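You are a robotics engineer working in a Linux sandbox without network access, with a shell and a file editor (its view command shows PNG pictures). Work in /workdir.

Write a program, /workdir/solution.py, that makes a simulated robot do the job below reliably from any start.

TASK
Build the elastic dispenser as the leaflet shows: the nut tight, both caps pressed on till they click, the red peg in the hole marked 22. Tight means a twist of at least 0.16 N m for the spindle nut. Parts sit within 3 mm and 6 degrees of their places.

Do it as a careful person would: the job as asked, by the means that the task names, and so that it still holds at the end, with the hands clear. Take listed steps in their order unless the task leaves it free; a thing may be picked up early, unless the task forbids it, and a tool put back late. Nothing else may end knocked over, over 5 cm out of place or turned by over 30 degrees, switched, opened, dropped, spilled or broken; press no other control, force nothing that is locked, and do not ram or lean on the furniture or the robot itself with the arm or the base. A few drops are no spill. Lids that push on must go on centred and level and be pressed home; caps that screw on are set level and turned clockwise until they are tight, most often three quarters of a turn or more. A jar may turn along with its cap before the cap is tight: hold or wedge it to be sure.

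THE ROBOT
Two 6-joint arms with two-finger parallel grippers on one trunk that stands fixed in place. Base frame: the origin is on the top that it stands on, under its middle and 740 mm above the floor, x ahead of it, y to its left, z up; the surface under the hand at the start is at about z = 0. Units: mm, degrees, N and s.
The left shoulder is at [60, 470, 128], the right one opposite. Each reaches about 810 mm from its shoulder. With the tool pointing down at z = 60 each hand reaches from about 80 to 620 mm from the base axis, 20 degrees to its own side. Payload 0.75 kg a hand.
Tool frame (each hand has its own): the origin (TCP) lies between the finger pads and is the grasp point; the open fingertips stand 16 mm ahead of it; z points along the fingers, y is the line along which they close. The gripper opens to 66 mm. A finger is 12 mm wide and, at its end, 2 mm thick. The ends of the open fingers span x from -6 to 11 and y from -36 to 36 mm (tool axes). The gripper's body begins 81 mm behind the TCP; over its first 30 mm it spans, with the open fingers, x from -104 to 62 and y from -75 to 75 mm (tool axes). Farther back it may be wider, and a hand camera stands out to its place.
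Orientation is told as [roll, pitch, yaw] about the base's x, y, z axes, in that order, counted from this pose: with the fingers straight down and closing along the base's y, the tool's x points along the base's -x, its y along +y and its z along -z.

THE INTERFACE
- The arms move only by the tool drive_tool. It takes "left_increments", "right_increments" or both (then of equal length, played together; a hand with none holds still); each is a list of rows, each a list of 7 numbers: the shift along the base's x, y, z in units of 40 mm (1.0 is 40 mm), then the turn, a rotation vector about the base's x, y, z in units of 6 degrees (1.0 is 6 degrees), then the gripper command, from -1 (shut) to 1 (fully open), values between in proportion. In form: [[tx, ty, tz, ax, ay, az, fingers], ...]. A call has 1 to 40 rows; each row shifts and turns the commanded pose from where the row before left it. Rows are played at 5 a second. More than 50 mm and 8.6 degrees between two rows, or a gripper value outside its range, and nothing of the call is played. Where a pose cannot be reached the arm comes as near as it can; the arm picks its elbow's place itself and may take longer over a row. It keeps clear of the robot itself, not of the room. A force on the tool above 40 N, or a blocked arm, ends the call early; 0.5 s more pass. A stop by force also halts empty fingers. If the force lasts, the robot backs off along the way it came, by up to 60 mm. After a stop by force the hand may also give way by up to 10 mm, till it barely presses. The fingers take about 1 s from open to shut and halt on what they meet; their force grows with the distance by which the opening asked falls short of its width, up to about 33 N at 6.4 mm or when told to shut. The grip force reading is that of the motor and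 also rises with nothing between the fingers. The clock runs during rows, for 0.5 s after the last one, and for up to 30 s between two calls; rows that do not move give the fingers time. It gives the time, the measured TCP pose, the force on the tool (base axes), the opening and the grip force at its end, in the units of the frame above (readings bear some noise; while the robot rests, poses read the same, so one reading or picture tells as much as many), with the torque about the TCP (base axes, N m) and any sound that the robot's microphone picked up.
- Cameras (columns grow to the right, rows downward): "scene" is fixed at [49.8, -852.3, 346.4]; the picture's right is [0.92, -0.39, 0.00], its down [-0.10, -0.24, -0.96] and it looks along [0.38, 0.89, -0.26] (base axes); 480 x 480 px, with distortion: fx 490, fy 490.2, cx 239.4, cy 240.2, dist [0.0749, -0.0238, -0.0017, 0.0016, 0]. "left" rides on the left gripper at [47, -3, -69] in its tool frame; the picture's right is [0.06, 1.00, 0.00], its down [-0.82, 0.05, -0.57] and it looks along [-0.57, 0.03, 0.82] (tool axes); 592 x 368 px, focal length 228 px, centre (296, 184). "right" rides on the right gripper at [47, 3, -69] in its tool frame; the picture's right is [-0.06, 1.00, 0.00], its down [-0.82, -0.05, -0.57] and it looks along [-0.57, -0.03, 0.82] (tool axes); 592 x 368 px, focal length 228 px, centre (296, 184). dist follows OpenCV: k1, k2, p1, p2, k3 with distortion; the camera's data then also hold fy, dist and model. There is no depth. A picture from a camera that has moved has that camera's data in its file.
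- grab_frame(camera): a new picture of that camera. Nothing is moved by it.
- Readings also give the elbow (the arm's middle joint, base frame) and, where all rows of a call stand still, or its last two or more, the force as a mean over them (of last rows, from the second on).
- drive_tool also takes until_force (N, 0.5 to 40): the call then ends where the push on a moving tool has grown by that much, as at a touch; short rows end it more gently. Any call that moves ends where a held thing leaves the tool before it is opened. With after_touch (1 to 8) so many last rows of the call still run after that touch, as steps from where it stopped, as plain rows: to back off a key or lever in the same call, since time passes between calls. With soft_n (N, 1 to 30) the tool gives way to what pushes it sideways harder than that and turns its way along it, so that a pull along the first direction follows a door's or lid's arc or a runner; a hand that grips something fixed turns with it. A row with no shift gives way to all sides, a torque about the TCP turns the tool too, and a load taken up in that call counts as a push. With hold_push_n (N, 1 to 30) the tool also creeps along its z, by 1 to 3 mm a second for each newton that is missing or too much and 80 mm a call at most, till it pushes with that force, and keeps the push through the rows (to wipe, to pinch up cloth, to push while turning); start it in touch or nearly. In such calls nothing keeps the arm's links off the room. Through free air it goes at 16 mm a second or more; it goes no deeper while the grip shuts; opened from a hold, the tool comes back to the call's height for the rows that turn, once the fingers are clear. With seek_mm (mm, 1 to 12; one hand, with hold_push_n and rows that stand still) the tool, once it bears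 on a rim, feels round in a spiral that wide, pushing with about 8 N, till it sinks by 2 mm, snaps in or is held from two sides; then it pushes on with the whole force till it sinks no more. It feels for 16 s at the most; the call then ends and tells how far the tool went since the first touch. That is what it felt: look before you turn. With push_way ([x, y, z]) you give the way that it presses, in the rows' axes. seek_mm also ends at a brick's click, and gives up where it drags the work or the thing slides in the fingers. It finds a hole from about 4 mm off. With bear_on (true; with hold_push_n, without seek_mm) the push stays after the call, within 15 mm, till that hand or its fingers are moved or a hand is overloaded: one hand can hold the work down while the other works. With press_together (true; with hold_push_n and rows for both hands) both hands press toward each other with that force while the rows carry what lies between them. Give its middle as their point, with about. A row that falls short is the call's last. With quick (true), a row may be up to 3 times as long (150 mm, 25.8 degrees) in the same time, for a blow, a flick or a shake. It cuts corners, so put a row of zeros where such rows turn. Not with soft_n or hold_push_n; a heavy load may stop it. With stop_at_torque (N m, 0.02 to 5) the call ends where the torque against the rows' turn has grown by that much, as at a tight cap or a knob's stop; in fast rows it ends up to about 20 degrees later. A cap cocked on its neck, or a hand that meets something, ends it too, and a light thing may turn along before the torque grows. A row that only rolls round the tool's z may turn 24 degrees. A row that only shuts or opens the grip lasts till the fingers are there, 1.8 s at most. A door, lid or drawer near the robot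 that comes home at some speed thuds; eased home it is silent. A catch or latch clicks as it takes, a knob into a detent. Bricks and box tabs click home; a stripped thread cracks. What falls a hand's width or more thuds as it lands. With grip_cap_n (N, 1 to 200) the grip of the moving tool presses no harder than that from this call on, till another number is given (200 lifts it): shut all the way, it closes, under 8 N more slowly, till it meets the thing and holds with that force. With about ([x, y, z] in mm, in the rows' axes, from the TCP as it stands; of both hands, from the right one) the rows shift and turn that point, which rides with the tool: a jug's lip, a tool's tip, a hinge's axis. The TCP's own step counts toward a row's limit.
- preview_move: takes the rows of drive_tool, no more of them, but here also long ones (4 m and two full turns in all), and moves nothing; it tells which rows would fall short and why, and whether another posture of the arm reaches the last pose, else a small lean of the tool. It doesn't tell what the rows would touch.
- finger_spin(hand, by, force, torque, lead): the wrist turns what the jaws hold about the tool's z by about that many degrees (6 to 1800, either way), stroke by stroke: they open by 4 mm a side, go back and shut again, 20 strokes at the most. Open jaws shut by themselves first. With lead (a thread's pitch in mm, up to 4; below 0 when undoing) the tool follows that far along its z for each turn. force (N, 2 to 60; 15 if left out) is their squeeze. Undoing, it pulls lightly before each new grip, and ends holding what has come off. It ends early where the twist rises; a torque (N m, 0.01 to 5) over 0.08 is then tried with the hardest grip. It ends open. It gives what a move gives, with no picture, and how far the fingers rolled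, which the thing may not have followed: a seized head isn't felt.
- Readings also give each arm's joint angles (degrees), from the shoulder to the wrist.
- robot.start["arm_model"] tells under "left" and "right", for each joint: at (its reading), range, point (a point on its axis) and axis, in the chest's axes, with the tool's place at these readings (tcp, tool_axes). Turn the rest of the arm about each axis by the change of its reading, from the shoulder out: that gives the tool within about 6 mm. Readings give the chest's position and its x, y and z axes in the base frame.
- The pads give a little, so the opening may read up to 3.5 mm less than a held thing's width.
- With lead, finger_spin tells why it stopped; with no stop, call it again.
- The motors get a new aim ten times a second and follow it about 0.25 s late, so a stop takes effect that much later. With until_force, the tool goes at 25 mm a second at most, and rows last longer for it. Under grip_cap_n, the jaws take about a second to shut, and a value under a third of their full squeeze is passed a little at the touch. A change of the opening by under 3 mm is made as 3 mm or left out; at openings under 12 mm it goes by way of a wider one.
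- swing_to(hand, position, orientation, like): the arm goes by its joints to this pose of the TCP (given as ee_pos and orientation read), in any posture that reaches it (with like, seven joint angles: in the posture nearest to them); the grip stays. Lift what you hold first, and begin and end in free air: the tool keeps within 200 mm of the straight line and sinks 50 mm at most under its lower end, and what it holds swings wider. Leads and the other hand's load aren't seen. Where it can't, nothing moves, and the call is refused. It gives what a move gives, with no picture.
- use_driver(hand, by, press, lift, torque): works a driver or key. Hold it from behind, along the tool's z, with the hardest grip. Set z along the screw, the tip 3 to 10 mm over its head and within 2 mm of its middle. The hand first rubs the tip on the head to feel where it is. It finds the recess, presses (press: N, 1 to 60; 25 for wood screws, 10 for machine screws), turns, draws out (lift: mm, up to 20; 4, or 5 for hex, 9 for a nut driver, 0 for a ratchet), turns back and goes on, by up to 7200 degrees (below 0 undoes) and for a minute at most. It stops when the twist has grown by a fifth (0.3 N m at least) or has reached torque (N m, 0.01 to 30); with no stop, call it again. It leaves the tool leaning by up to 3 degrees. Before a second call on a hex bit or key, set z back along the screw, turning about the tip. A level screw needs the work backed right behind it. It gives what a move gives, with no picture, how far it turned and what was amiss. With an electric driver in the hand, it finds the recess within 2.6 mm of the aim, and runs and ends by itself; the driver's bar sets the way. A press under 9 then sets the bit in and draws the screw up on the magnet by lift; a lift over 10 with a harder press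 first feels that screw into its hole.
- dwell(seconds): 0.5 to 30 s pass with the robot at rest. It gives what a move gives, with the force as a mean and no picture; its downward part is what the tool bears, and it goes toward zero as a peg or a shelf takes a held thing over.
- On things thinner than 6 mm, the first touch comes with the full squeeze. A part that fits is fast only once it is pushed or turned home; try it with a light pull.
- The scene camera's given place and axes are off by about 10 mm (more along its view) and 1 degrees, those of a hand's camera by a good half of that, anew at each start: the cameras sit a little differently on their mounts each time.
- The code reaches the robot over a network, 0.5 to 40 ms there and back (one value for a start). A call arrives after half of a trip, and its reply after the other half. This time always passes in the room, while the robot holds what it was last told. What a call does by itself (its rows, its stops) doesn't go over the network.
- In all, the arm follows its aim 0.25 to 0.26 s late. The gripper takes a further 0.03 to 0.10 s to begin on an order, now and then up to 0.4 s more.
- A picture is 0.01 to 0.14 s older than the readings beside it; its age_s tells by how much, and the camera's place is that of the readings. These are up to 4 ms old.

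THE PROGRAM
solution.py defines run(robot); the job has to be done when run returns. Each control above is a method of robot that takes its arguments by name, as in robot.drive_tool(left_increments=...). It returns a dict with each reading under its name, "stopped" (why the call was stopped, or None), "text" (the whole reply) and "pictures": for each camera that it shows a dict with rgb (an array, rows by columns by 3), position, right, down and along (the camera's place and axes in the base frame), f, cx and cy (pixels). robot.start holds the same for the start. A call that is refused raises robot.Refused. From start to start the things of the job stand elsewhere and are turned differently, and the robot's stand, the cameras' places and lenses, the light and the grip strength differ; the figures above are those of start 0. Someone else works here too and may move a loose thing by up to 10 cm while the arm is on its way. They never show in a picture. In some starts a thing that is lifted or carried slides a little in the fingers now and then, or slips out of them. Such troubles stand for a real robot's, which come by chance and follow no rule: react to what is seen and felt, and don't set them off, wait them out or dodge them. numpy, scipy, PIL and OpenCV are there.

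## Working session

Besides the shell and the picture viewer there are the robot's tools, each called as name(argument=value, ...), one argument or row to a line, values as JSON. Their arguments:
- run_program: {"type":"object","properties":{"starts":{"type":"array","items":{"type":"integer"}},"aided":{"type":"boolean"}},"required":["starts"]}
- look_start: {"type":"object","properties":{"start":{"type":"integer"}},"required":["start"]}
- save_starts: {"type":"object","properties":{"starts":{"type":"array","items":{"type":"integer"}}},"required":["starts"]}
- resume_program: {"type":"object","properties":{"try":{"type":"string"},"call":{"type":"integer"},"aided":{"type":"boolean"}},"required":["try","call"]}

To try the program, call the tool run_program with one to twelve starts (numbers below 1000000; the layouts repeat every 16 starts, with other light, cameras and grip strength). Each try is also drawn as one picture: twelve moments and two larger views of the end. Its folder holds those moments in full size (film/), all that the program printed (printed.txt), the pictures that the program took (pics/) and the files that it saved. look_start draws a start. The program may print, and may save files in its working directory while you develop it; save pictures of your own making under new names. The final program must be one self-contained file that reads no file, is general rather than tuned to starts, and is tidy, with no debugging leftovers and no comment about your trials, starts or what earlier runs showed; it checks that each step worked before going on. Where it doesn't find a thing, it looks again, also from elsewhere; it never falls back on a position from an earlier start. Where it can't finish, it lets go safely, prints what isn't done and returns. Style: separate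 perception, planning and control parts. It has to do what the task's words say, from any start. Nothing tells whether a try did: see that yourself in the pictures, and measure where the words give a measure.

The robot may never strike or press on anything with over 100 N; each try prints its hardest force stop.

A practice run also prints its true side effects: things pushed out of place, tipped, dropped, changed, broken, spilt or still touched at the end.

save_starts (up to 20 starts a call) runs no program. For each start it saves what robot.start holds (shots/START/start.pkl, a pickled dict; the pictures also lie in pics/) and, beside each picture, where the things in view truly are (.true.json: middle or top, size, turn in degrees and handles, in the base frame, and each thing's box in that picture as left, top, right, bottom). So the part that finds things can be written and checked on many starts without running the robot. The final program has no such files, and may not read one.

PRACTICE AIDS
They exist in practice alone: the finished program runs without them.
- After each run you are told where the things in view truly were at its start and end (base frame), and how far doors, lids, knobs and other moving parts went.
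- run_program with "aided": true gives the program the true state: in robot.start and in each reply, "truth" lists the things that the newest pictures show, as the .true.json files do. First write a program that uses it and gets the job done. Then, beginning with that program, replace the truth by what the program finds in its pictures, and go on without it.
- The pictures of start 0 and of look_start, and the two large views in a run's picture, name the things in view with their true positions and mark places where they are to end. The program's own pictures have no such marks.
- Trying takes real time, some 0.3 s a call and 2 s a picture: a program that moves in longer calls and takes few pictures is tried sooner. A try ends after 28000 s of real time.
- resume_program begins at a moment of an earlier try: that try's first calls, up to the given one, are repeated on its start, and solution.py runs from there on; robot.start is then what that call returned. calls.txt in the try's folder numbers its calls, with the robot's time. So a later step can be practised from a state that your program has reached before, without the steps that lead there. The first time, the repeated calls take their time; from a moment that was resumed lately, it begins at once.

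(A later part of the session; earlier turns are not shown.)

```bash
cd /workdir && cat src/50_planning.py src/60_arm.py
```

```text
# ----------------------------------------------------------------------------
# Planning
# ----------------------------------------------------------------------------

LONGEST_STRETCH = 585.0
JOINT_LIMITS = np.array([(-120, 150), (-40, 64), (15, 160), (-100, 100), (22, 119), (-162, 162)], float)


def reachable(chain, tool, stretch=LONGEST_STRETCH):
    joints = chain.backward(tool)
    return chain.stretch(tool) <= stretch and bool(np.all((joints > JOINT_LIMITS[:, 0]) & (joints < JOINT_LIMITS[:, 1])))


def lean(toward, degrees):
    """The rotation that swings a hanging tool's fingers toward a bearing."""
    return turn(heading(toward - 90) * np.radians(degrees))


def parking(chain):
    return pose(tool_turn(30 * chain.sign), (190, -390 * chain.sign, 260))


def viewpoint(chain, point, distance, spin, outward=0.0, sideways=0.0):
    """A tool pose whose camera has the point in the free part of its picture, or None.

    spin turns the hand from the arm's own bearing; it leans in or out as far as it has to.
    """
    way = bearing(point - chain.shoulder)
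    in_tool = np.array([47.0, 0.0, -68.5]) + distance * unit([-0.2, 0.0, 1.0])
    for degrees in sorted(np.arange(-30, 56, 5), key=lambda degrees: abs(degrees - outward)):
        R = lean(way + 90, sideways) @ lean(way, degrees) @ tool_turn(way + spin)
        tool = pose(R, point - R @ in_tool)
        if reachable(chain, tool, LONGEST_STRETCH - 15):
            return tool
    return None




CLUTTER = 40.0
ROBOT_FEET = (((0, 0), 75), ((40, 470), 125), ((40, -470), 125))


def stamp(heights, shape, place):
    """Raises a map of heights to the top of a shape."""
    corners = apply(place, shape.corners)
    (x0, y0), (x1, y1) = cell_of(corners.min(0) - 3), cell_of(corners.max(0) + 3)
    window, to_shape = heights[x0:x1 + 1, y0:y1 + 1], inverse(place)
    start = apply(to_shape, GRID[x0:x1 + 1, y0:y1 + 1].reshape(-1, 3) + 400 * UP)
    for solid in shape.solids:
        near, far = solid.span(start, np.tile(-to_shape[:3, 2], (len(start), 1)), 0.3)
        np.maximum(window, np.where(near < far, 400 - near, 0).reshape(window.shape), out=window)


def widened(heights, margin):
    size = 2 * int(round(margin / CELL)) + 1
    return cv2.dilate(heights, cv2.getStructuringElement(cv2.MORPH_ELLIPSE, (size, size)))


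class Terrain:
    """The heights of all that stands on the table, for a hand that comes from above.

    Beside the board other things may lie, except close to a part of the kit.
    """

    def __init__(self, board, things, bare=()):
        local = apply(inverse(board), GRID)
        heights = np.full(GRID.shape[:2], CLUTTER, np.float32)
        for part in bare:
            heights[np.linalg.norm(GRID - part.middle * (1, 1, 0), axis=2) < part.kind.width / 2 + 34] = 0
        self.inset = (BOARD_HALF - np.abs(local[..., :2])).min(2)
        heights[self.inset > 0] = BOARD_TOP
        leaflet = (local[..., 0] > LEAFLET_FOOT - 4) & (np.abs(local[..., 1]) < LEAFLET_HALF_WIDTH + 4)
        heights[leaflet] = 20 + LEAFLET_SLOPE * (local[leaflet, 0] - LEAFLET_FOOT + 4)
        for at, radius in ROBOT_FEET:
            heights[np.linalg.norm(GRID[..., :2] - at, axis=2) < radius] = 110
        for shape, place in [(Shape(BOARD.solids[1:]), board), *things]:
            stamp(heights, shape, place)
        self.heights = heights
        self.tight, self.loose, self.wide = (widened(heights, margin) for margin in (2, 6, 14))

    def rises(self, points):
        """How far points have to rise to clear the things, with three side margins."""
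        cells = cell_of(points)
        return np.array([(heights[cells] - points[:, 2]).max() for heights in (self.tight, self.loose, self.wide)])

    def free_spots(self, radius):
        """Places on the board where a part of this radius can be set down."""
        free = (widened(self.heights * (self.inset > 0), radius + 8) < BOARD_TOP + 1) & (self.inset > min(radius, 14) + 8)
        free &= (widened(self.heights * (GRID[..., 0] < 150), radius + 8) < 100)
        return GRID[::6, ::6][free[::6, ::6]] + BOARD_TOP * UP


# A way to move a part: the arm, the tool's pose for the pick, the part's poses of which one is
# to be reached, and whether those are its seat.
Move = namedtuple("Move", "cost side pick targets final")
TILTS = (0, 8, 16, 24, 32, 40, 45, 50, -10, -20, -30, -35, -40)
YAWS = range(0, 360, 10)
TIP_CLEARANCE = 2.0
NUT_BELOW_TOOL = 15.0


def pick_opening(kind):
    return min(kind.width + 16, FULL_OPEN)


def release_opening(kind):
    return kind.width + 9


def posture_cost(chain, tool):
    """Grows as the arm nears the ends of its reach; infinite beyond them."""
    if not (reachable(chain, tool, 596) and reachable(chain, shifted(tool, 45 * UP), 603)):
        return np.inf
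    joints = chain.backward(tool)
    excess = np.array([chain.stretch(tool) - 545, -20 - joints[1], 45 - joints[4], joints[4] - 105, abs(joints[5]) - 125])
    return (np.maximum(excess, 0) / (30, 12, 15, 10, 40)).dot(np.maximum(excess, 0) / (30, 12, 15, 10, 40)) \
        + abs(joints[5]) / 400 + abs(joints[3]) / 80 + (angle_between(tool[:3, 2], -UP) / 22) ** 2


def placing_cost(chain, tool, checks, slack):
    """The cost of a tool pose, and how far it has to be raised to clear the (terrain, points) checks."""
    cost = posture_cost(chain, tool)
    if cost == np.inf:
        return cost, 0.0
    tight, loose, wide = np.max([terrain.rises(apply(tool, points)) for terrain, points in checks], 0) + TIP_CLEARANCE
    rise = max(tight, 0.0)
    crowding = 1.2 * ramp(loose - rise, 0, 6) + 0.5 * ramp(wide - rise, 0, 10)
    return (cost + 0.3 * rise + crowding if rise <= slack else np.inf), rise


def squared_to(tool, part):
    """The part's pose in the tool's frame; a round part is turned to share the fingers' closing line."""
    held = inverse(tool) @ part.place
    if part.kind is not BRIDGE:
        held[:3, :3] = held[:3, :3] @ turn_z(bearing(held[1, :3]) - 90)
    return held


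def centred(held, kind):
    """A part's pose in the tool's frame once the fingers have shut on it."""
    square = turn_between(held[:3, 1], (0, np.sign(held[1, 1]), 0)) @ held[:3, :3]
    return pose(square, apply(held, kind.grip * UP) * (1, 0, 1) - kind.grip * square[:, 2])


class Planner:
    """Chooses arm and grip for a part, and a place in between where one grip cannot do it."""

    def __init__(self, chains, terrain):
        """terrain(part) gives the Terrain with that part added, or without it for None."""
        self.chains, self.terrain, self.bare = chains, terrain, terrain(None)
        self.hands = {}

    def hand(self, opening):
        if opening not in self.hands:
            self.hands[opening] = hand_points(opening)
        return self.hands[opening]

    def picks(self, part, side):
        """For each angle between tool and part, the cheapest pick as (cost, tool)."""
        kind, axis = part.kind, part.place[:3, 2]
        standing = abs(axis[2]) > 0.7
        level = turn_between(UP, axis * np.sign(axis[2])) if standing else np.eye(3)
        along = bearing(part.place[:3, 0] if standing else axis)
        checks = [(self.terrain(part), self.hand(pick_opening(kind))), (self.bare, self.hand(kind.width))]
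        groups = [YAWS] if standing and kind is not BRIDGE else [[along], [along + 180]]
        for tilt, yaws in product(TILTS, groups):
            options = []
            for yaw in yaws:
                R = level @ tool_turn(yaw, tilt)
                tool = pose(R, apply(part.place, kind.grip * UP) - R @ GRIP_POINT)
                cost, rise = placing_cost(self.chains[side], tool, checks, 5.0)
                options.append((cost, shifted(tool, rise * UP)))
            cost, tool = min(options, key=lambda option: option[0])
            if cost < np.inf:
                yield cost, tool

    def put(self, kind, side, held, targets, steepest=90.0):
        """The cheapest of the part's target poses as (cost, pose), raised as the hand needs it."""
        checks = [(self.bare, self.hand(release_opening(kind))), (self.bare, self.hand(kind.width))]
        best = (np.inf, None)
        for extra, target in targets:
            tool = target @ inverse(held)
            if angle_between(tool[:3, 2], -UP) <= steepest:
                cost, rise = placing_cost(self.chains[side], tool, checks, 5.0)
                best = min(best, (cost + extra, shifted(target, rise * UP)), key=lambda option: option[0])
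        return best

    def move(self, part, picks, targets, final):
        """The cheapest Move from (side, cost, tool) picks to (extra cost, pose) targets, or None."""
        best = None
        for side, cost, tool in sorted(picks, key=lambda pick: pick[1]):
            if best is None or cost < best.cost:
                cost += self.put(part.kind, side, squared_to(tool, part), targets,
                                 steepest_at_seat(part.kind) if final else 90.0)[0]
                if cost < (best.cost if best else np.inf):
                    best = Move(cost, side, tool, targets, final)
        return best

    def all_picks(self, part):
        return [(side, *pick) for side in SIDES for pick in self.picks(part, side)]

    def plan(self, part, seat):
        """The next Move on the part's way to its seat, or None."""
        picks = self.all_picks(part)
        seated = seat_poses(part.kind, seat)
        best = self.move(part, picks, seated, True)
        if best is not None and best.cost < 6:
            return best
        relays = [self.relay(part, picks, spot, seated) for spot in self.relay_spots(part, seat)]
        return min(filter(None, [best] + relays), key=lambda move: move.cost, default=None)

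    def relay_spots(self, part, seat):
        """A few free places, spread out, near both the part's arm and the seat's."""
        spots = self.bare.free_spots(part.kind.shape.radius)
        shoulders = [min((chain.shoulder for chain in self.chains.values()), key=lambda shoulder: gap(shoulder, point))
                     for point in (part.middle, seat[:3, 3])]
        strain = sum(np.maximum(np.linalg.norm((spots - shoulder)[:, :2], axis=1) - 450, 0) for shoulder in shoulders)
        room = distance_transform_edt(self.bare.heights < BOARD_TOP + 1, CELL)[cell_of(spots)]
        chosen = []
        for spot in spots[np.argsort(strain - 1.5 * np.minimum(room, 90) + 0.05 * np.linalg.norm(spots - part.middle, axis=1))]:
            if len(chosen) < 5 and all(gap(spot, other) > 45 for other in chosen):
                chosen.append(spot)
        return chosen

    def relay(self, part, picks, spot, seated):
        """The Move that sets the part down at a spot, a quarter turn nearer to upright if it isn't."""
        kind = part.kind
        rest = 90.0 if part.lean > 135 else 0.0
        slants = (0, 10, 20) if kind in (CAP, ROLLER) and part.lean > 45 else (0,)
        targets = []
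        for yaw, slant, way in product(YAWS, slants, (1, -1) if slants[-1] or rest else (1,)):
            R = turn_z(yaw) @ turn([0, way * np.radians(rest + slant), 0])
            corners = kind.shape.corners @ R.T
            middle = R[:, 2] * kind.shape.height / 2
            targets.append((slant / 8, pose(R, spot - np.r_[middle[:2], corners[:, 2].min()])))
        move = self.move(part, picks, targets, False)
        if move is None or rest:
            return move
        there = Part(kind, self.put(kind, move.side, squared_to(move.pick, part), targets)[1])
        there.place = pose(turn_z(bearing(there.place[:3, 1]) - 90), spot)
        onward = self.move(there, self.all_picks(there), seated, True)
        return onward and move._replace(cost=move.cost + onward.cost + 3)

    def press(self, point, favoured):
        """The arm and the tool's pose that set the shut fingertips on a point."""
        options = []
        for side, tilt, yaw in product(SIDES, (0, 8, 16, 24), YAWS):
            R = tool_turn(yaw, tilt)
            tool = pose(R, point - R @ FINGERTIPS[:3, 3])
            cost = placing_cost(self.chains[side], tool, [(self.bare, self.hand(0.0))], 0.0)[0]
            options.append((cost + tilt / 8 + 0.3 * (side != favoured), side, tool))
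        return self.cheapest(options)

    def spinner(self, nut, stroke):
        """The arm and the upright tool's pose, in line with the nut, at the start of a stroke."""
        options = []
        for side, chain in self.chains.items():
            tool = pose(TOOL_DOWN, nut.place[:3, 3] + NUT_BELOW_TOOL * UP)
            cost = chain.stretch(tool) if reachable(chain, pose(tool_turn(bearing(tool[:3, 3] - chain.shoulder)), tool[:3, 3]), 600) else np.inf
            joints = np.r_[chain.backward(tool)[:5], -chain.sign * stroke / 2]
            options.append((cost, side, chain.forward(joints)))
        return self.cheapest(options)

    @staticmethod
    def cheapest(options):
        cost, side, tool = min(options, key=lambda option: option[0])
        if cost == np.inf:
            raise Trouble("neither arm reaches the place")
        return side, tool


def seat_poses(kind, seat):
    return [(0.0, seat @ pose(turn_z(yaw))) for yaw in ((0,) if kind is BRIDGE else YAWS)]


def steepest_at_seat(kind):
    """How far the tool may lean at the seat."""
    return 55.0
# ----------------------------------------------------------------------------
# Control: one arm
# ----------------------------------------------------------------------------

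class Trouble(Exception):
    """A step did not go as it should."""


class Arm:
    """Moves a tool to true poses, closing the loop on the readings.

    The commanded joints are the wanted ones, less their sag, plus a lead that overcomes their
    friction, plus a bias that takes up whatever else the readings show.
    """

    FRICTION = np.array([0.25, 0.56, 0.5, 0.12, 0.11, 0.28])
    LEAST_MOVE = np.array([0.08, 0.08, 0.08, 0.04, 0.04, 0.08])
    GAIN = 0.8
    ROWS_PER_CALL = 40

    def __init__(self, robot, side, calibration, readings):
        self.robot, self.side, self.calibration, self.readings = robot, side, calibration, readings
        self.chain = calibration.chains[side]
        self.asked, self.clicks = FULL_OPEN, 0
        self.guess_command()
        self.command[:3, :3] = TOOL_DOWN

    def reading(self, name):
        return np.asarray(self.readings[f"{self.side}_{name}"], float)

    @property
    def joints(self):
        R = Rotation.from_euler("xyz", self.reading("orientation"), degrees=True).as_matrix()
        return self.chain.backward(pose(R @ TOOL_DOWN, self.reading("ee_pos")))

    @property
    def tool(self):
        return self.calibration.tool(self.side, self.joints)

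    @property
    def opening(self):
        return float(self.reading("width"))

    @property
    def bias(self):
        return self.chain.backward(self.command) - (self.joints + self.lead - self.chain.sag(self.joints))

    def guess_command(self):
        """Takes the arm as hanging from a command that the robot has set by itself."""
        sag = self.chain.sag(self.joints)
        self.lead = np.clip(sag, -self.FRICTION, self.FRICTION)
        self.command = self.chain.forward(self.joints + self.lead - sag)

    def play(self, commands, **options):
        """Runs through commanded poses, one a row."""
        rows = [[*map(float, np.r_[(b - a)[:3, 3] / 40, np.degrees(turn_of(b[:3, :3] @ a[:3, :3].T)) / 6]),
                 2 * self.asked / FULL_OPEN - 1] for a, b in zip([self.command] + commands, commands)]
        for first in range(0, len(rows), self.ROWS_PER_CALL):
            batch = rows[first:first + self.ROWS_PER_CALL]
            try:
                reply = self.robot.drive_tool(**{f"{self.side}_increments": batch}, **options)
            except self.robot.Refused as refusal:
                raise Trouble(f"a move was refused: {refusal}") from refusal
            self.readings.update(reply)
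            self.command = commands[first + len(batch) - 1]
            self.clicks += "click" in reply["text"].lower()
            if reply["stopped"]:
                self.guess_command()
                raise Trouble(f"the {self.side} arm was stopped: {reply['stopped']}")

    def follow(self, path):
        """Runs through joint readings, one a row."""
        start = before = self.joints
        bias, lead, driven, commands = self.bias, np.zeros(6), np.zeros(6, bool), []
        for joints in path:
            moves = np.abs(joints - before) > self.LEAST_MOVE
            lead, driven = np.where(moves, np.sign(joints - before) * self.FRICTION, lead), driven | moves
            before = np.where(moves, joints, before)
            commands.append(self.chain.forward(joints + lead - self.chain.sag(joints) + bias))
        self.play(commands)
        moved = self.joints - start
        slid = driven & ((np.abs(moved) > 1.5) | (moved * np.sign(lead) > 2 * self.LEAST_MOVE))
        self.lead = np.where(slid, lead, np.clip(path[-1] + lead - self.joints, -self.FRICTION, self.FRICTION))

    def rest(self, bias=None):
        """Takes the lead off the joints, and the strain that has built up since bias was read."""
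        joints = self.joints
        command = self.chain.forward(joints - self.chain.sag(joints) + (self.bias if bias is None else bias))
        self.play(self.line(self.command, command, 10.0))
        self.lead = np.clip(joints - self.joints, -self.FRICTION, self.FRICTION)

    def line(self, start, end, pace):
        """Poses along a straight way, eased in and out, of about pace mm a row at the fastest."""
        first, last = self.chain.backward(start), self.chain.backward(end)
        turned = max(np.degrees(np.linalg.norm(turn_of(end[:3, :3] @ start[:3, :3].T))),
                     np.abs(last - first)[[0, 3, 5]].sum())
        count = int(np.ceil(1.3 * max(np.linalg.norm(end[:3, 3] - start[:3, 3]) / pace, turned / 6.5, 0.1)))
        shares = np.arange(1, count + 1) / count
        shares -= 0.3 * np.sin(2 * np.pi * shares) / (2 * np.pi)
        return [pose(self.chain.forward(first + share * (last - first))[:3, :3],
                     start[:3, 3] + share * (end[:3, 3] - start[:3, 3])) for share in shares]

    def move(self, *stations, pace=38.0):
        path = [self.tool]
        for station in stations:
            path += self.line(path[-1], station, pace)
        self.follow([self.calibration.joints(self.side, tool) for tool in path[1:]])

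    def rise(self, height):
        self.move(shifted(self.tool, height * UP), pace=10.0)

    def spin(self, degrees):
        """Turns the last joint alone, clockwise as seen from above."""
        count, joints = int(np.ceil(abs(degrees) / 20)), self.joints
        self.follow([joints + np.eye(6)[5] * self.chain.sign * degrees * (k + 1) / count for k in range(count)])

    def nudge(self, frame, aim, drop=0.0, gain=GAIN, fine=False):
        """Lowers a frame of the tool by drop while the wrist swings and turns it over the aim's.

        A fine step is made by the shoulder alone, which moves the tool nearly straight down.
        """
        def error(joints):
            place = self.calibration.tool(self.side, joints) @ frame
            return np.r_[(aim - place)[:2, 3], turn_of(aim[:3, :3] @ place[:3, :3].T)[2], (aim - place)[2, 3]]

        joints, used = self.joints, [3, 4, 5, 1][:3 + (drop > 0)]
        wanted = error(joints) * (1 - gain, 1 - gain, 1 - gain, 1) + (0, 0, 0, drop)
        if drop and not fine:
            joints = self.calibration.joints(self.side, shifted(self.tool, -drop * UP))
        levers = np.array([error(joints) - error(joints + np.eye(6)[k]) for k in used])
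        joints[used] += np.linalg.solve(levers.T[:len(used)], (error(joints) - wanted)[:len(used)])
        self.follow([(self.joints + joints) / 2, joints])

    def travel(self, target, terrain, load=()):
        """Goes up, across and down to a pose, clear of the terrain with the hand and its load."""
        points = np.concatenate([hand_points(max(self.opening, self.asked))[::2], np.reshape(load, (-1, 3))])
        start = self.tool
        low = min(start[2, 3], target[2, 3])
        way = [start] + self.line(start, target, 14.0)
        clear = max(tool[2, 3] + terrain.rises(apply(tool, points))[2] for tool in way) + 16
        level = max(clear, low)
        stations = [shifted(tool, (level - tool[2, 3]) * UP) for tool in (start, target) if tool[2, 3] < level - 3]
        self.move(*stations, target)

    def lower(self, frame, aim, step=4.0, gain=GAIN):
        """Brings a frame of the tool down on a plumb line to the aim; gives the height that is left.

        Where something stops it, the arm is left bearing on that only lightly.
        """
        stalls, free = 0, self.bias
        for _ in range(60):
            height = (self.tool @ frame - aim)[2, 3]
            if height < 0.8 or stalls == 3:
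                break
            drop = min(step, max(height, 2.0))
            self.nudge(frame, aim, drop, gain * (stalls < 2))
            sunk = height - (self.tool @ frame - aim)[2, 3]
            stalls = stalls + 1 if sunk < 0.3 * drop else 0
            free = self.bias if sunk > 0.6 * drop else free
            note(f"  lower {(self.tool @ frame - aim)[:3, 3].round(1)} F{self.reading('contact_force').round()}", 2)  #D
        if stalls:
            self.rest(free)
        return height

    def grip(self, opening):
        """Asks for an opening in mm and waits for the fingers."""
        self.asked = float(np.clip(opening, 0, FULL_OPEN))
        self.play([self.command] * 3)

    def holds(self, kind):
        return self.asked == 0 and -7 < self.opening - kind.width < 2

    def look(self):
        picture = self.robot.grab_frame(camera=self.side)["pictures"][self.side]
        return HandView(picture, self.side, self.joints, self.opening, self.calibration)
```

```bash
cd /workdir && cat src/70_job.py
```

```text
# ----------------------------------------------------------------------------
# Control: looking about
# ----------------------------------------------------------------------------

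WORK_MIDDLE = np.array([325.0, 0.0, 25.0])
# Distance, spin, outward and sideways lean, and the aim's shift toward the arm.
CALIBRATION_LOOKS = ((260, -130, 20, -10, 30), (200, -60, 15, 20, 70), (300, 0, 35, 0, 0),
                     (240, 120, 25, 10, 40), (220, 45, 10, -20, 60))
# How far ahead, and how far to the arm's side of the base.
SURVEY_AIMS = ((490, 130), (480, 350), (340, 390), (200, 360), (190, 130), (335, 190))
# What tells one round of looks from the next: further distance, spin and shift to the side.
VARIATIONS = ((0, 0, 0), (-35, 25, -60), (20, -25, 50))


class Lookout:
    """Moves the hand cameras about and keeps the scene up to date."""

    def __init__(self, robot):
        self.calibration = Calibration()
        readings = dict(robot.start)
        self.arms = {side: Arm(robot, side, self.calibration, readings) for side in SIDES}
        self.scene, self.working, self.surveys = None, None, 0

    def terrain(self, without=None, added=None):
        things = self.scene.things(without) + ([(added.kind.shape, added.place)] if added else [])
        return Terrain(self.scene.board, things, self.scene.loose)

    def park(self, arm):
        if self.scene is None:
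            arm.move(parking(arm.chain))
        else:
            arm.travel(parking(arm.chain), self.terrain())

    def use(self, side):
        """The arm of this side, with the other one out of its way."""
        if self.working not in (None, side):
            self.park(self.arms[self.working])
        self.working = side
        return self.arms[side]

    def first_sight_of_base(self, arm):
        for shift in (0, -110, 110):
            tool = viewpoint(arm.chain, WORK_MIDDLE + (0, shift, 0), 350, -58 * arm.chain.sign, 10)
            if tool is not None:
                arm.move(tool)
                view = arm.look()
                fit = find_base(view, self.calibration.base)
                if fit is not None:
                    return view, fit.place
        raise Trouble("the base was not found")

    def calibrate(self, arm, variation):
        sign = arm.chain.sign
        view, guess = self.first_sight_of_base(arm)
        views, middle = [view], np.r_[guess[:2, 3], BOARD_TOP + 15]
        for distance, spin, outward, sideways, nearer in CALIBRATION_LOOKS:
            aim = middle + nearer * heading(bearing(arm.chain.shoulder - middle))
            tool = viewpoint(arm.chain, aim, distance + variation[0] / 2, sign * (spin + variation[1]), outward,
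                             sign * sideways)
            if tool is not None:
                arm.move(tool)
                views.append(arm.look())
        if not self.calibration.learn(views):
            raise Trouble(f"the {arm.side} hand could not be placed by its pictures")
        return views

    def scan(self, arm, variation):
        """Pictures of this arm's half of the table."""
        views, (farther, spin, shift) = [], variation
        for ahead, aside in SURVEY_AIMS:
            aim = np.array([ahead, self.calibration.base[1, 3] - arm.chain.sign * (aside + shift), 20.0])
            tool = viewpoint(arm.chain, aim, 290 + farther, spin - bearing(aim - arm.chain.shoulder))
            if tool is not None:
                if self.scene is None or views:
                    arm.move(tool)
                else:
                    arm.travel(tool, self.terrain())
                views.append(arm.look())
        return views

    def first_survey(self, variation):
        """Learns where hands and cameras truly are, and finds the board."""
        self.calibration.forget()
        self.working, views = "left", []
        for side in ("right", "left"):
            self.calibrate(self.use(side), variation)
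            views += self.scan(self.arms[side], variation)
        for view in views:
            view.locate(self.calibration)
        board = find_board(views, self.calibration.base)
        if board is None:
            raise Trouble("the board was not found")
        for side in SIDES:
            self.calibration.greys[side][:] = board_colour([view for view in views if view.side == side], board)
        self.scene = Scene(board, self.calibration.base)
        return views

    def survey(self):
        """Looks over the whole table, each time from other places, for the base and the loose parts."""
        variation = VARIATIONS[self.surveys % len(VARIATIONS)]
        self.surveys += 1
        if self.scene is None:
            views = self.first_survey(variation)
        else:
            sides = sorted(SIDES, key=lambda side: side != self.working)
            views = [view for side in sides for view in self.scan(self.use(side), variation)]
        if not self.scene.follow_base(views):
            raise Trouble("the base was not found")
        self.scene.take_stock(views)

    def close_looks(self, point, size):
        """Two pictures of a point from different sides, by the arm that is nearer."""
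        side = min(SIDES, key=lambda side: gap(point, self.arms[side].chain.shoulder) - 60 * (side == self.working))
        arm, terrain, views = self.use(side), self.terrain(), []
        arm.asked = FULL_OPEN
        for spin, sideways in ((0, 22), (0, -12), (0, -25), (60, 10), (-60, -10), (0, 0)):
            tool = viewpoint(arm.chain, point, 160 + 0.8 * size, spin, 0, sideways * arm.chain.sign)
            if len(views) < 2 and tool is not None and terrain.rises(apply(tool, hand_points(FULL_OPEN)))[2] < -12:
                arm.travel(tool, terrain)
                views.append(arm.look())
        return views

    def inspect(self, part):
        """Looks at a loose part from near by and brings its place up to date."""
        views = self.close_looks(part.middle, part.kind.shape.radius)
        others = self.scene.things(part)
        level = apply(part.place, part.kind.shape.corners)[:, 2].min()
        seen = refit(part, views, others=others)
        if seen.merit < 0.85:
            seen = max(seen, identify(part.kind, views, part.middle, level, others), key=lambda seen: seen.merit)
        note(f"inspect {show(seen)}", 1)  #D
        if seen.merit == 0:
            [keep(view, [(part.kind.shape, seen.place)], "miss") for view in views]  #D
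            raise Trouble(f"the {part.kind.name} is not where it was")
        part.place = seen.place

    def check_seat(self, kind, seat):
        """The part that is on a seat's pin or in its hole and its height over the seat, or None and None."""
        views = self.close_looks(apply(self.scene.base, seat + kind.shape.height / 2 * UP), kind.shape.radius)
        if not self.scene.follow_base(views):
            raise Trouble("the base is not where it was")
        part = self.scene.on_seat(kind, seat, views)
        note(f"seat {part and show(part)} {part and (apply(inverse(self.scene.base), part.place[:3, 3]) - seat).round(1)}", 1)  #D
        [keep(view, [(kind.shape, (part or self.scene.seated(kind, seat)).place), (BASE, self.scene.base)], "seat") for view in views]  #D
        return part, part and part.place[2, 3] - BOARD_TOP - seat[2]


# ----------------------------------------------------------------------------
# Control: handling the parts
# ----------------------------------------------------------------------------

HOVER = 10.0
HARDEST_PUSH = 33.0
THREAD_PITCH = 1.25
STROKE = 280.0
TIGHT_TWIST = 0.5


class Handler:
    """Picks parts, sets them on their seats, and makes them fast."""

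    def __init__(self, lookout):
        self.lookout = lookout
        self.carried = None

    @property
    def scene(self):
        return self.lookout.scene

    def planner(self, part):
        return Planner(self.lookout.calibration.chains, lambda added: self.lookout.terrain(part, added))

    def pick(self, arm, part, tool):
        """Takes a part with the tool at this pose; gives its pose in the tool's frame."""
        kind, grip = part.kind, pose(p=GRIP_POINT)
        arm.asked = pick_opening(kind)
        above = apply(part.place, kind.shape.corners)[:, 2].max() + 18 - (tool @ grip)[2, 3]
        arm.travel(shifted(tool, (above + 12) * UP), self.lookout.terrain())
        arm.move(shifted(tool, above * UP), pace=8)
        view = arm.look()
        seen = refit(part, [view], (4, 4, 1, 1, 1, 3), others=self.scene.things(part))
        note(f"above {show(seen)} moved {(seen.middle - part.middle).round(1)} arm {(arm.tool - tool)[:3, 3].round(1)}", 1)  #D
        if seen.merit == 0:
            keep(view, [(kind.shape, seen.place)], "miss")  #D
            raise Trouble(f"the {kind.name} is not where it was")
        tool, part.place = shifted(tool, seen.middle - part.middle), seen.place
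        if arm.lower(grip, tool @ grip, 6.0) > 4:
            raise Trouble(f"the fingers met something beside the {kind.name}")
        held = centred(squared_to(arm.tool, part), kind)
        note(f"at grasp {(arm.tool - tool)[:3, 3].round(1)}", 1)  #D
        arm.grip(0)
        note(f"width {arm.opening} force {arm.reading('finger_force')}", 1)  #D
        if not arm.holds(kind):
            raise Trouble(f"the fingers missed the {kind.name}")
        self.carried = (part, held, arm.tool)
        arm.rise(25)
        return held

    def let_go(self, arm, kind):
        self.carried = None
        arm.grip(release_opening(kind))
        arm.rise(kind.shape.height + 15)

    def set_down(self, arm, part, held, tool):
        """Sets the held part down with the tool at about this pose."""
        kind = part.kind
        arm.travel(shifted(tool, 22 * UP), self.lookout.terrain(part), apply(held, kind.shape.corners))
        target = tool @ held
        seen = in_fingers(kind, arm.look(), held)
        if seen is not None:
            held = seen
            arm.move(shifted(target, 16 * UP) @ inverse(held), pace=6)
        arm.lower(held, target, 5.0)
        part.place = arm.tool @ held
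        self.let_go(arm, kind)

    def hover(self, arm, part, held, seat):
        """Holds the part level over its seat; gives its pose in the fingers and its pose when seated."""
        kind, planner = part.kind, self.planner(part)
        top = max(kind.entry, planner.bare.tight[cell_of(apply(self.scene.base, seat))] - BOARD_TOP)
        over, base, yaw = top - seat[2] + HOVER, self.scene.base, None
        for attempt in range(4):
            targets = seat_poses(kind, base @ pose(p=seat)) if yaw is None else [(0.0, base @ pose(turn_z(yaw), seat))]
            target = planner.put(kind, arm.side, held, targets, steepest_at_seat(kind) + 10)[1]
            if target is None:
                raise Trouble(f"the {kind.name} cannot be seated as it lies in the fingers")
            tool = shifted(target, over * UP) @ inverse(held)
            if attempt == 0:
                arm.travel(shifted(tool, 12 * UP), planner.bare, apply(held, kind.shape.corners))
            else:
                arm.move(shifted(tool, 8 * UP), pace=8)
            arm.move(tool, pace=6)
            view = arm.look()
            held = in_fingers(kind, view, held) if arm.holds(kind) else None
            if held is None:
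                keep(view, [], "miss")  #D
                raise Trouble(f"the {kind.name} is not in the fingers as it should be")
            base = self.scene.base_near(view, seat, [(kind.shape, view.tool @ held)])
            keep(view, [(kind.shape, view.tool @ held), (BASE, self.scene.base if base is None else base)], "sight")  #D
            if base is None:
                raise Trouble("the base is not where it was")
            place = view.tool @ held
            yaw = 0.0 if kind is BRIDGE else bearing((inverse(base) @ place)[:3, 0])
            aim = base @ pose(turn_z(yaw), seat)
            note(f"hover {(place - aim)[:3, 3].round(1)} lean {angle_between(place[:3, 2], UP):.1f} yaw {wrap(bearing(place[:3, 0]) - bearing(aim[:3, 0])):.1f}", 1)  #D
            if angle_between(place[:3, 2], UP) < 1.8 + 0.4 * attempt and gap(place[:3, 3], aim[:3, 3]) < 4 + attempt:
                return held, aim
        raise Trouble(f"the {kind.name} could not be held level")

    def insert(self, arm, part, held, seat):
        """Slides the held part onto its pin or into its hole as far as it goes lightly, and lets go."""
        kind = part.kind
        engaged = max(kind.entry - seat[2] - (3 if kind is NUT else 6), 0)
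        for attempt in range(4):
            held, aim = self.hover(arm, part, held, seat)
            checkpoint(self, "hover " + kind.name, side=arm.side, part=part, held=held, aim=aim, seat=seat)  #D
            aside = 0.9 * heading(120 * attempt) * (attempt > 0)
            left = arm.lower(held, shifted(aim, engaged * UP + aside), 3.5)
            note(f"entered {left:.1f} {(arm.tool @ held - aim)[:3, 3].round(1)} F{arm.reading('contact_force').round()}", 1)  #D
            if left < (1.5 if kind is NUT else 3.0):
                break
        else:
            raise Trouble(f"the {kind.name} would not go on")
        left = arm.lower(held, shifted(aim, (engaged - 1.5 if kind is NUT else 0.7) * UP), 6.0, gain=0.0)
        note(f"down {left:.1f} {(arm.tool @ held - aim)[:3, 3].round(1)} F{arm.reading('contact_force').round()}", 1)  #D
        self.let_go(arm, kind)

    def bring(self, part, seat):
        """Takes a loose part to its seat, by way of other places where one grip cannot do it."""
        for _ in range(6):
            self.lookout.inspect(part)
            planner = self.planner(part)
            move = planner.plan(part, self.scene.base @ pose(p=seat))
            if move is None:
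                raise Trouble(f"there is no way to move the {part.kind.name}")
            note(f"plan {move.side} final {move.final} tilt {angle_between(move.pick[:3, 2], -UP):.0f} cost {move.cost:.1f}", 1)  #D
            arm = self.lookout.use(move.side)
            held = self.pick(arm, part, move.pick)
            if move.final:
                self.insert(arm, part, held, seat)
                self.scene.loose.remove(part)
                return
            target = planner.put(part.kind, arm.side, held, move.targets)[1]
            if target is None:
                raise Trouble(f"the {part.kind.name} cannot be set down as it lies in the fingers")
            self.set_down(arm, part, held, target @ inverse(held))
        raise Trouble(f"the {part.kind.name} did not get to its seat")

    def push(self, arm, force):
        """Presses straight down, harder and harder, till it clicks or the force is reached."""
        start, free, calm, clicks = arm.tool, arm.bias, arm.reading("contact_force")[2], arm.clicks
        for _ in range(40):
            load = arm.reading("contact_force")[2]
            if arm.clicks > clicks or load > min(force + calm, HARDEST_PUSH + 3):
                break
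            fix = 0.7 * turn_of(start[:3, :3] @ arm.tool[:3, :3].T)
            shift = 0.7 * (start - arm.tool)[:3, 3] * (1, 1, 0) - 3.0 * UP
            arm.play([pose(turn(fix) @ arm.command[:3, :3], arm.command[:3, 3] + shift)])
            note(f"  push {(arm.tool - start)[:3, 3].round(1)} lean {angle_between(arm.tool[:3, 2], start[:3, 2]):.1f} F{arm.reading('contact_force').round()} clicks {arm.clicks}", 2)  #D
        arm.rest(free)
        return arm.clicks > clicks

    def press_home(self, part, force):
        """Presses a cap or the peg down with the tips of the shut fingers; tells whether it clicked."""
        top = apply(part.place, part.kind.shape.height * UP)
        side, tool = self.planner(None).press(top, self.lookout.working)
        arm = self.lookout.use(side)
        arm.asked = FULL_OPEN
        arm.travel(shifted(tool, 32 * UP), self.lookout.terrain(added=part))
        arm.move(shifted(tool, 20 * UP), pace=8)
        seen = refit(part, [arm.look()], (2, 2, 0.5, 0.3, 0.3, 0.3), others=self.scene.things())
        note(f"press {side} lean {angle_between(tool[:3, 2], -UP):.0f} {show(seen)} moved {(seen.middle - part.middle).round(1)}", 1)  #D
        if seen.merit == 0:
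            raise Trouble(f"the {part.kind.name} is not where it was")
        arm.grip(0)
        arm.lower(FINGERTIPS, shifted(tool, seen.middle - part.middle + 1.5 * UP) @ FINGERTIPS, 3.5)
        checkpoint(self, "press " + part.kind.name, side=arm.side, part=part)  #D
        clicked = self.push(arm, force)
        arm.rise(25)
        arm.grip(FULL_OPEN)
        return clicked

    def tighten(self, nut, seat):
        """Turns the nut down stroke by stroke, at the end in small steps, till the twist is there."""
        side, tool = self.planner(None).spinner(nut, STROKE)
        arm, held = self.lookout.use(side), inverse(tool) @ nut.place
        arm.asked = pick_opening(NUT)
        arm.travel(shifted(tool, 25 * UP), self.lookout.terrain(added=nut))
        foot = pose(p=held[:3, 3])
        arm.lower(foot, tool @ foot, 5.0)
        arm.rest()
        idle = []
        for _ in range(16):
            arm.spin(-STROKE / 2 - 6 - arm.chain.sign * arm.joints[5])
            arm.spin(6)
            idle.append(arm.reading("wrist_torque")[2])
            view = arm.look()
            nut = refit(nut, [view], (2, 2, 2, 0.3, 0.3, 0.3))
            if nut.merit == 0:
                keep(view, [(NUT.shape, nut.place)], "miss")  #D
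                raise Trouble("the spindle nut is not where it was")
            for _ in range(2):
                arm.nudge(foot, pose((arm.tool @ foot)[:3, :3], nut.place[:3, 3]))
            free_turn = 360 * (nut.place[2, 3] - BOARD_TOP - seat[2] - 2.2) / THREAD_PITCH
            arm.grip(0)
            note(f"stroke h {nut.place[2, 3] - BOARD_TOP - seat[2]:.1f} m{nut.merit:.2f} off {(apply(arm.tool, held[:3, 3]) - nut.place[:3, 3]).round(1)} lean {angle_between(arm.tool[:3, 2], -UP):.1f} F{arm.reading('contact_force').round()} w{arm.opening} idle {idle[-1]}", 1)  #D
            if not arm.holds(NUT):
                raise Trouble("the fingers missed the spindle nut")
            if free_turn > 20:
                arm.spin(min(free_turn, STROKE))
            tight = self.feel_for_twist(arm, np.median(idle))
            note(f"  turned off {(apply(arm.tool, held[:3, 3]) - nut.place[:3, 3]).round(1)} F{arm.reading('contact_force').round()} T{arm.reading('wrist_torque')[2]}", 1)  #D
            arm.grip(pick_opening(NUT))
            if tight:
                arm.rise(30)
                return
        raise Trouble("the spindle nut did not get tight")

    @staticmethod
    def feel_for_twist(arm, idle):
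        """Turns on in small steps to the end of the stroke; tells whether the nut got tight."""
        while arm.chain.sign * arm.joints[5] < STROKE / 2 - 3 or arm.reading("wrist_torque")[2] - idle > 0.08:
            twist = arm.reading("wrist_torque")[2] - idle
            if twist > TIGHT_TWIST:
                return True
            if arm.chain.sign * arm.joints[5] > STROKE / 2 + 20:
                break
            arm.spin(5.0 if twist < 0.06 else 1.0)
            note(f"  q6 {arm.joints[5]:.1f} cmd {arm.chain.backward(arm.command)[5]:.1f} twist {arm.reading('wrist_torque')[2] - idle:.2f} w{arm.opening}", 2)  #D
        return False

    def make_safe(self):
        """Frees the working hand: what it still holds goes back to where it was taken from."""
        if self.lookout.working is not None:
            arm, carried, self.carried = self.lookout.arms[self.lookout.working], self.carried, None
            if carried is not None and arm.holds(carried[0].kind):
                self.carried = carried
                arm.rise(15)
                self.set_down(arm, *carried)
            arm.grip(min(arm.opening + 12, FULL_OPEN))
            arm.rise(30)
            arm.grip(FULL_OPEN)


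# ----------------------------------------------------------------------------
# Control: the job
# ----------------------------------------------------------------------------

STEPS = [(kind, seat) for kind in LEAFLET_ORDER for seat in kind.seats]
SEATED_WITHIN = 2.2
ATTEMPTS = 5


class Job:
    def __init__(self, robot):
        self.lookout = Lookout(robot)
        self.handler = Handler(self.lookout)

    def loose_part(self, kind, seat, attempt):
        """The part to take for a seat: an upright one that is near, and another one if that has failed."""
        scene = self.lookout.scene
        parts = sorted((part for part in scene.loose if part.kind is kind),
                       key=lambda part: 3 * part.lean + gap(part.middle, apply(scene.base, seat)))
        if not parts:
            raise Trouble(f"no {kind.name} was found")
        return parts[attempt // 2 % len(parts)]

    def do_step(self, kind, seat, attempt):
        """Brings a part to its seat, unless it is there, makes it fast and sees that it is down."""
        scene = self.lookout.scene
        part, height = self.lookout.check_seat(kind, seat) if attempt else (None, None)
        if part is not None:
            scene.loose = [other for other in scene.loose if other.kind is not kind or gap(other.middle, part.middle) > 8]
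        if part is None or (height > SEATED_WITHIN and kind not in (NUT, CAP, PEG)):
            scene.loose += [part] * (part is not None)
            self.handler.bring(part or self.loose_part(kind, seat, attempt), seat)
            part, height = self.lookout.check_seat(kind, seat)
        if part is not None and kind in (NUT, CAP, PEG):
            checkpoint(self, "fasten " + kind.name, part=part, seat=seat)  #D
            if kind is NUT:
                self.handler.tighten(part, seat)
            else:
                self.handler.press_home(part, HARDEST_PUSH if kind is CAP else 15.0)
            part, height = self.lookout.check_seat(kind, seat)
        if part is None or height > SEATED_WITHIN:
            raise Trouble(f"the {kind.name} is not down on its seat")
        scene.fitted.append((kind, seat))

    def assemble(self):
        """Goes through the steps in their order; gives those that are not done."""
        for number, (kind, seat) in enumerate(STEPS):
            if self.lookout.scene and number < len(self.lookout.scene.fitted): continue  #D
            checkpoint(self, kind.name)  #D
            for attempt in range(ATTEMPTS):
                try:
                    if attempt:
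                        self.handler.make_safe()
                    if attempt or self.lookout.scene is None:
                        self.lookout.survey()
                    self.do_step(kind, seat, attempt)
                    break
                except Trouble as trouble:
                    print(f"{kind.name}: {trouble}")
                    note(f"TROUBLE {trouble}", 1)  #D
            else:
                return STEPS[number:]
        return []

    def withdraw(self):
        """Lets go and takes the hands clear."""
        for _ in range(3):
            try:
                self.handler.make_safe()
                if self.lookout.working is not None:
                    self.lookout.park(self.lookout.arms[self.lookout.working])
                return
            except Trouble as trouble:
                print(trouble)


def run(robot):
    job = Job(robot)
    left = job.assemble()
    job.withdraw()
    print("Not done: " + ", ".join(kind.name for kind, _ in left) if left else "The dispenser is built.")
```

```bash
cd /workdir && cat tmp/dbg.py tmp/r0.py tmp/r1.py tmp/res.sh tmp/kv.py tmp/pl1.py; ls runs | tail -12; nproc; free -g
```

```text
import pickle,os,time,copyreg,traceback
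np.set_printoptions(precision=1,suppress=True,linewidth=200)
DBG=dict(calls=0,level=1,log=None,kept=0,robot=None,t0=time.process_time(),stop=None)
class Spy:
    def __init__(s,r): s._r=r; s.start=r.start; s.Refused=r.Refused; s.truth={}; s.last=None
    def __getattr__(s,n):
        f=getattr(s._r,n)
        def g(**k):
            DBG['calls']+=1; r=f(**k); s.last=r
            if r.get('truth'): s.truth=r['truth']
            t=r.get('text','')
            snd=[l for l in t.splitlines() if any(w in l.lower() for w in('sound','heard','click','thud','crack'))]
            if r.get('stopped') or snd: note(f"   !{n} {str(r.get('stopped'))[:110]} {snd}",1)
            return r
        return g
def note(t,level=1):
    if DBG['log'] is None: DBG['log']=open('dbg.txt','w')
    DBG['log'].write(f"{DBG['calls']} {t}\n"); DBG['log'].flush()
    if level<=0: print(t)
def show(p): return f"{p.kind.name.split()[-1]}{p.middle.round().astype(int)}t{p.lean:.0f}m{p.merit:.2f}"
def keep(view,items,tag):
    DBG['kept']+=1
    pickle.dump((dict((k,view.picture[k]) for k in('rgb','f','cx','cy')),view.side,view.joints,view.opening,[(SHAPES.index(s),T) for s,T in items]),open(f"k{DBG['calls']:04d}_{tag}{DBG['kept']}.pkl",'wb'))
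SHAPES=[k.shape for k in LEAFLET_ORDER]+[BASE,BOARD]
class P_(pickle.Pickler):
    def persistent_id(s,o):
        if isinstance(o,Spy): return 'robot'
        if isinstance(o,Kind): return 'k%d'%[k.name for k in LEAFLET_ORDER].index(o.name)
        if isinstance(o,type) and o.__name__ in globals() and globals()[o.__name__] is o and o.__module__==Job.__module__: return 'c'+o.__name__
class U_(pickle.Unpickler):
    def persistent_load(s,i): return DBG['robot'] if i=='robot' else LEAFLET_ORDER[int(i[1:])] if i[0]=='k' else globals()[i[1:]]
def checkpoint(job,tag,**extra):
    job=DBG['job']; rd=job.lookout.arms['left'].readings
    note(f"== {tag}  clock {rd.get('clock')} cpu {time.process_time()-DBG['t0']:.0f}",1)
    for k in ('pictures','truth','text'): rd.pop(k,None)
    P_(open(f"cp{DBG['calls']:04d}.pkl",'wb')).dump((job,extra,DBG['calls']))
    if DBG['stop'] and tag.startswith(DBG['stop']): raise SystemExit
def restore(robot,path):
    DBG['robot']=Spy(robot); job,extra,calls=U_(open(path,'rb')).load(); DBG['calls']=calls; DBG['job']=job
    return job,extra
def run(robot):
    DBG['robot']=robot=Spy(robot); DBG['job']=job=Job(robot)
    try:
        left=job.assemble(); job.withdraw(); note(f"END left {len(left)}",0); checkpoint(job,'end')
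    except SystemExit: pass
    except Exception: note(traceback.format_exc(),0)
def run(robot):
    job,x=restore(robot,CP); DBG['stop']=STOP
    try: left=job.assemble(); job.withdraw(); note(f"END left {len(left)}",0)
    except SystemExit: pass
    except Exception: note(traceback.format_exc(),0)
#!/bin/bash
# usage: res.sh run call stop [script]
printf "CP='/workdir/runs/$1/cp%04d.pkl'\nSTOP='$3' or None\n" $2 > /workdir/tmp/cfg.py
cd /workdir; python build.py tmp/dbg.py tmp/cfg.py ${4:-tmp/r1.py}
exec(open('/workdir/tmp/dev.py').read()); exec(open('/workdir/tmp/dbg.py').read())
def job_of(run):
    f=sorted(glob.glob(f'/workdir/runs/{run}/cp*.pkl'))[-1]; return U_(open(f,'rb')).load()[0]
def kept(f,cal):
    p,side,q,w,items=pickle.load(open(f,'rb')); return HandView(p,side,q,w,cal),[(SHAPES[k],T) for k,T in items]
if __name__=='__main__':
    run=sys.argv[1]; job=job_of(run); ims=[]
    fs=sorted(glob.glob(f'/workdir/runs/{run}/k*{sys.argv[2]}*.pkl'))
    if len(sys.argv)>3: fs=[f for f in fs if int(os.path.basename(f)[1:5]) in map(int,sys.argv[3:])]
    for f in fs:
        v,items=kept(f,job.lookout.calibration); im=draw(v,items,1.5,(96,0,400,300)); cv2.putText(im,os.path.basename(f),(5,440),0,.6,(0,255,255)); ims.append(im)
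    mont(ims,3,'/workdir/tmp/m.png')
exec(open('/workdir/tmp/dev.py').read())
NM=dict(zip(('brake washer','reel turntable','elastic roll','reel cover','spindle nut','guide roller','bridge plate','pin cap','length peg'),LEAFLET_ORDER))
def truth_of(n):
    T=[]
    for f in glob.glob(f'/workdir/shots/{n%16}/pics/*.true.json'):
        for t in json.load(open(f))['things']:
            if not any(t['name']==u['name'] and t['centre']==u['centre'] for u in T): T.append(t)
    return T
chains={s:Kinematics(s) for s in SIDES}
for n in map(int,sys.argv[1:]):
    tr=truth_of(n); g=lambda nm:[t for t in tr if t['name']==nm][0]
    b=g('dispenser kit board'); board=pose(turn_z(b['yaw']+90),[*b['centre'][:2],0]); b=g('dispenser base'); base=pose(turn_z(b['yaw']),[*b['centre'][:2],12])
    loose=[]
    for t in tr:
        if t['name'] in NM:
            k=NM[t['name']]; R=turn_z(t['yaw'])@(FLIP if t['tilt']>90 else np.eye(3))
            loose.append(Part(k,pose(R,np.array(t['centre'])-R[:,2]*k.shape.height/2*1.0)))
            if t['tilt']<3: loose[-1].place[2,3]=t['foot_top_z'][0]
    fitted=[]; print(n,'base',b['centre'],b['yaw'],len(loose),end=': ')
    for kind in LEAFLET_ORDER:
        for seat in kind.seats:
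            c=[p for p in loose if p.kind is kind]
            if not c: print('MISSING',kind.name,end='; '); continue
            part=c[0]; loose.remove(part); S=base@pose(p=seat)
            for step in range(4):
                t0=time.time()
                terrain=lambda p:Terrain(board,[(BASE,base)]+[(q.kind.shape,q.place) for q in loose+fitted+([p] if p else [])],loose+[part])
                P=Planner(chains,terrain); m=P.plan(part,S)
                if m is None: print(kind.name.split()[-1],'NONE',end='; '); break
                held=squared_to(m.pick,part); c,put=P.put(kind,m.side,held,m.targets); T=put@inverse(held)
                print(f"{kind.name.split()[-1][:4]}{'' if m.final else '*'+str(put[:2,3].round().astype(int))} {m.side[0]} {angle_between(m.pick[:3,2],-UP):.0f}/{angle_between(T[:3,2],-UP):.0f} c{m.cost:.1f}"+(f" {time.time()-t0:.0f}s" if time.time()-t0>3 else ''),end='; ')
                if m.final: break
                part=Part(kind,put)
                if part.lean>60: 
                    R=turn_z(bearing(put[:3,2]))@turn([0,np.pi/2,0]); part=Part(kind,pose(R,np.r_[part.middle[:2],12+kind.shape.radius]-R[:,2]*kind.shape.height/2))
                else: part=Part(kind,pose(turn_z(bearing(put[:3,0])),np.r_[part.middle[:2],12]))
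            fitted.append(Part(kind,S))
    print()
018_start0
019_start0
020_start0
021_start0
022_start0
022_start17
022_start34
023_start0
023_start22
024_start0
024_start22
025_start22
2
               total        used        free      shared  buff/cache   available
Mem:               3           0           3           0           0           3
Swap:              0           0           0
```

```bash
cd /workdir && grep -n "== \|TROUBLE" runs/023_start22/dbg.txt | head -80
```

```text
1:0 == brake washer  clock 0.0 cpu 0
19:69 == hover brake washer  clock 188.1 cpu 57
42:94 == turntable  clock 215.7 cpu 58
57:112 == hover turntable  clock 246.7 cpu 61
77:133 == elastic roll  clock 273.1 cpu 62
91:150 == hover elastic roll  clock 300.9 cpu 65
111:171 == reel cover  clock 325.1 cpu 67
126:190 == hover reel cover  clock 365.7 cpu 72
147:213 == spindle nut  clock 396.4 cpu 73
175:254 == hover spindle nut  clock 467.4 cpu 85
185:265 == fasten spindle nut  clock 482.5 cpu 86
347:475 TROUBLE the left arm was stopped: stopped in row 1 (left hand): the held thing left the tool; the commanded pose is now the measured one
352:509 == fasten spindle nut  clock 770.2 cpu 113
373:539 == guide roller  clock 811.3 cpu 115
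388:558 == hover guide roller  clock 841.9 cpu 118
407:578 TROUBLE the guide roller is not down on its seat
412:610 == guide roller  clock 927.8 cpu 133
426:627 == hover guide roller  clock 952.4 cpu 135
441:644 == guide roller  clock 972.9 cpu 136
455:662 == hover guide roller  clock 1001.2 cpu 139
470:676 == hover guide roller  clock 1013.3 cpu 139
490:697 == bridge plate  clock 1037.2 cpu 141
503:713 == hover bridge plate  clock 1063.8 cpu 143
517:728 == pin cap  clock 1082.6 cpu 144
521:735 TROUBLE the pin cap is not where it was
539:785 == hover pin cap  clock 1177.3 cpu 155
553:799 == fasten pin cap  clock 1194.7 cpu 156
561:809 == press pin cap  clock 1206.2 cpu 157
578:830 == pin cap  clock 1227.9 cpu 158
592:847 == hover pin cap  clock 1253.4 cpu 160
606:861 == fasten pin cap  clock 1270.3 cpu 161
614:871 == press pin cap  clock 1281.6 cpu 161
630:891 TROUBLE the pin cap is not down on its seat
635:924 == fasten pin cap  clock 1358.4 cpu 172
643:934 == press pin cap  clock 1369.6 cpu 172
657:947 TROUBLE the right arm was stopped: stopped in row 1 (right hand): the force on the tool passed its limit at 42 N (the readings are from after the stop); the commanded pose is now the measured one
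662:980 == fasten pin cap  clock 1436.4 cpu 179
670:990 == press pin cap  clock 1447.2 cpu 180
686:1010 TROUBLE the pin cap is not down on its seat
691:1043 == fasten pin cap  clock 1522.4 cpu 188
700:1054 == press pin cap  clock 1535.2 cpu 189
717:1075 TROUBLE the pin cap is not down on its seat
722:1108 == fasten pin cap  clock 1616.3 cpu 203
731:1119 == press pin cap  clock 1628.1 cpu 203
748:1140 TROUBLE the pin cap is not down on its seat
750:1144 == end  clock 1657.8 cpu 204
```

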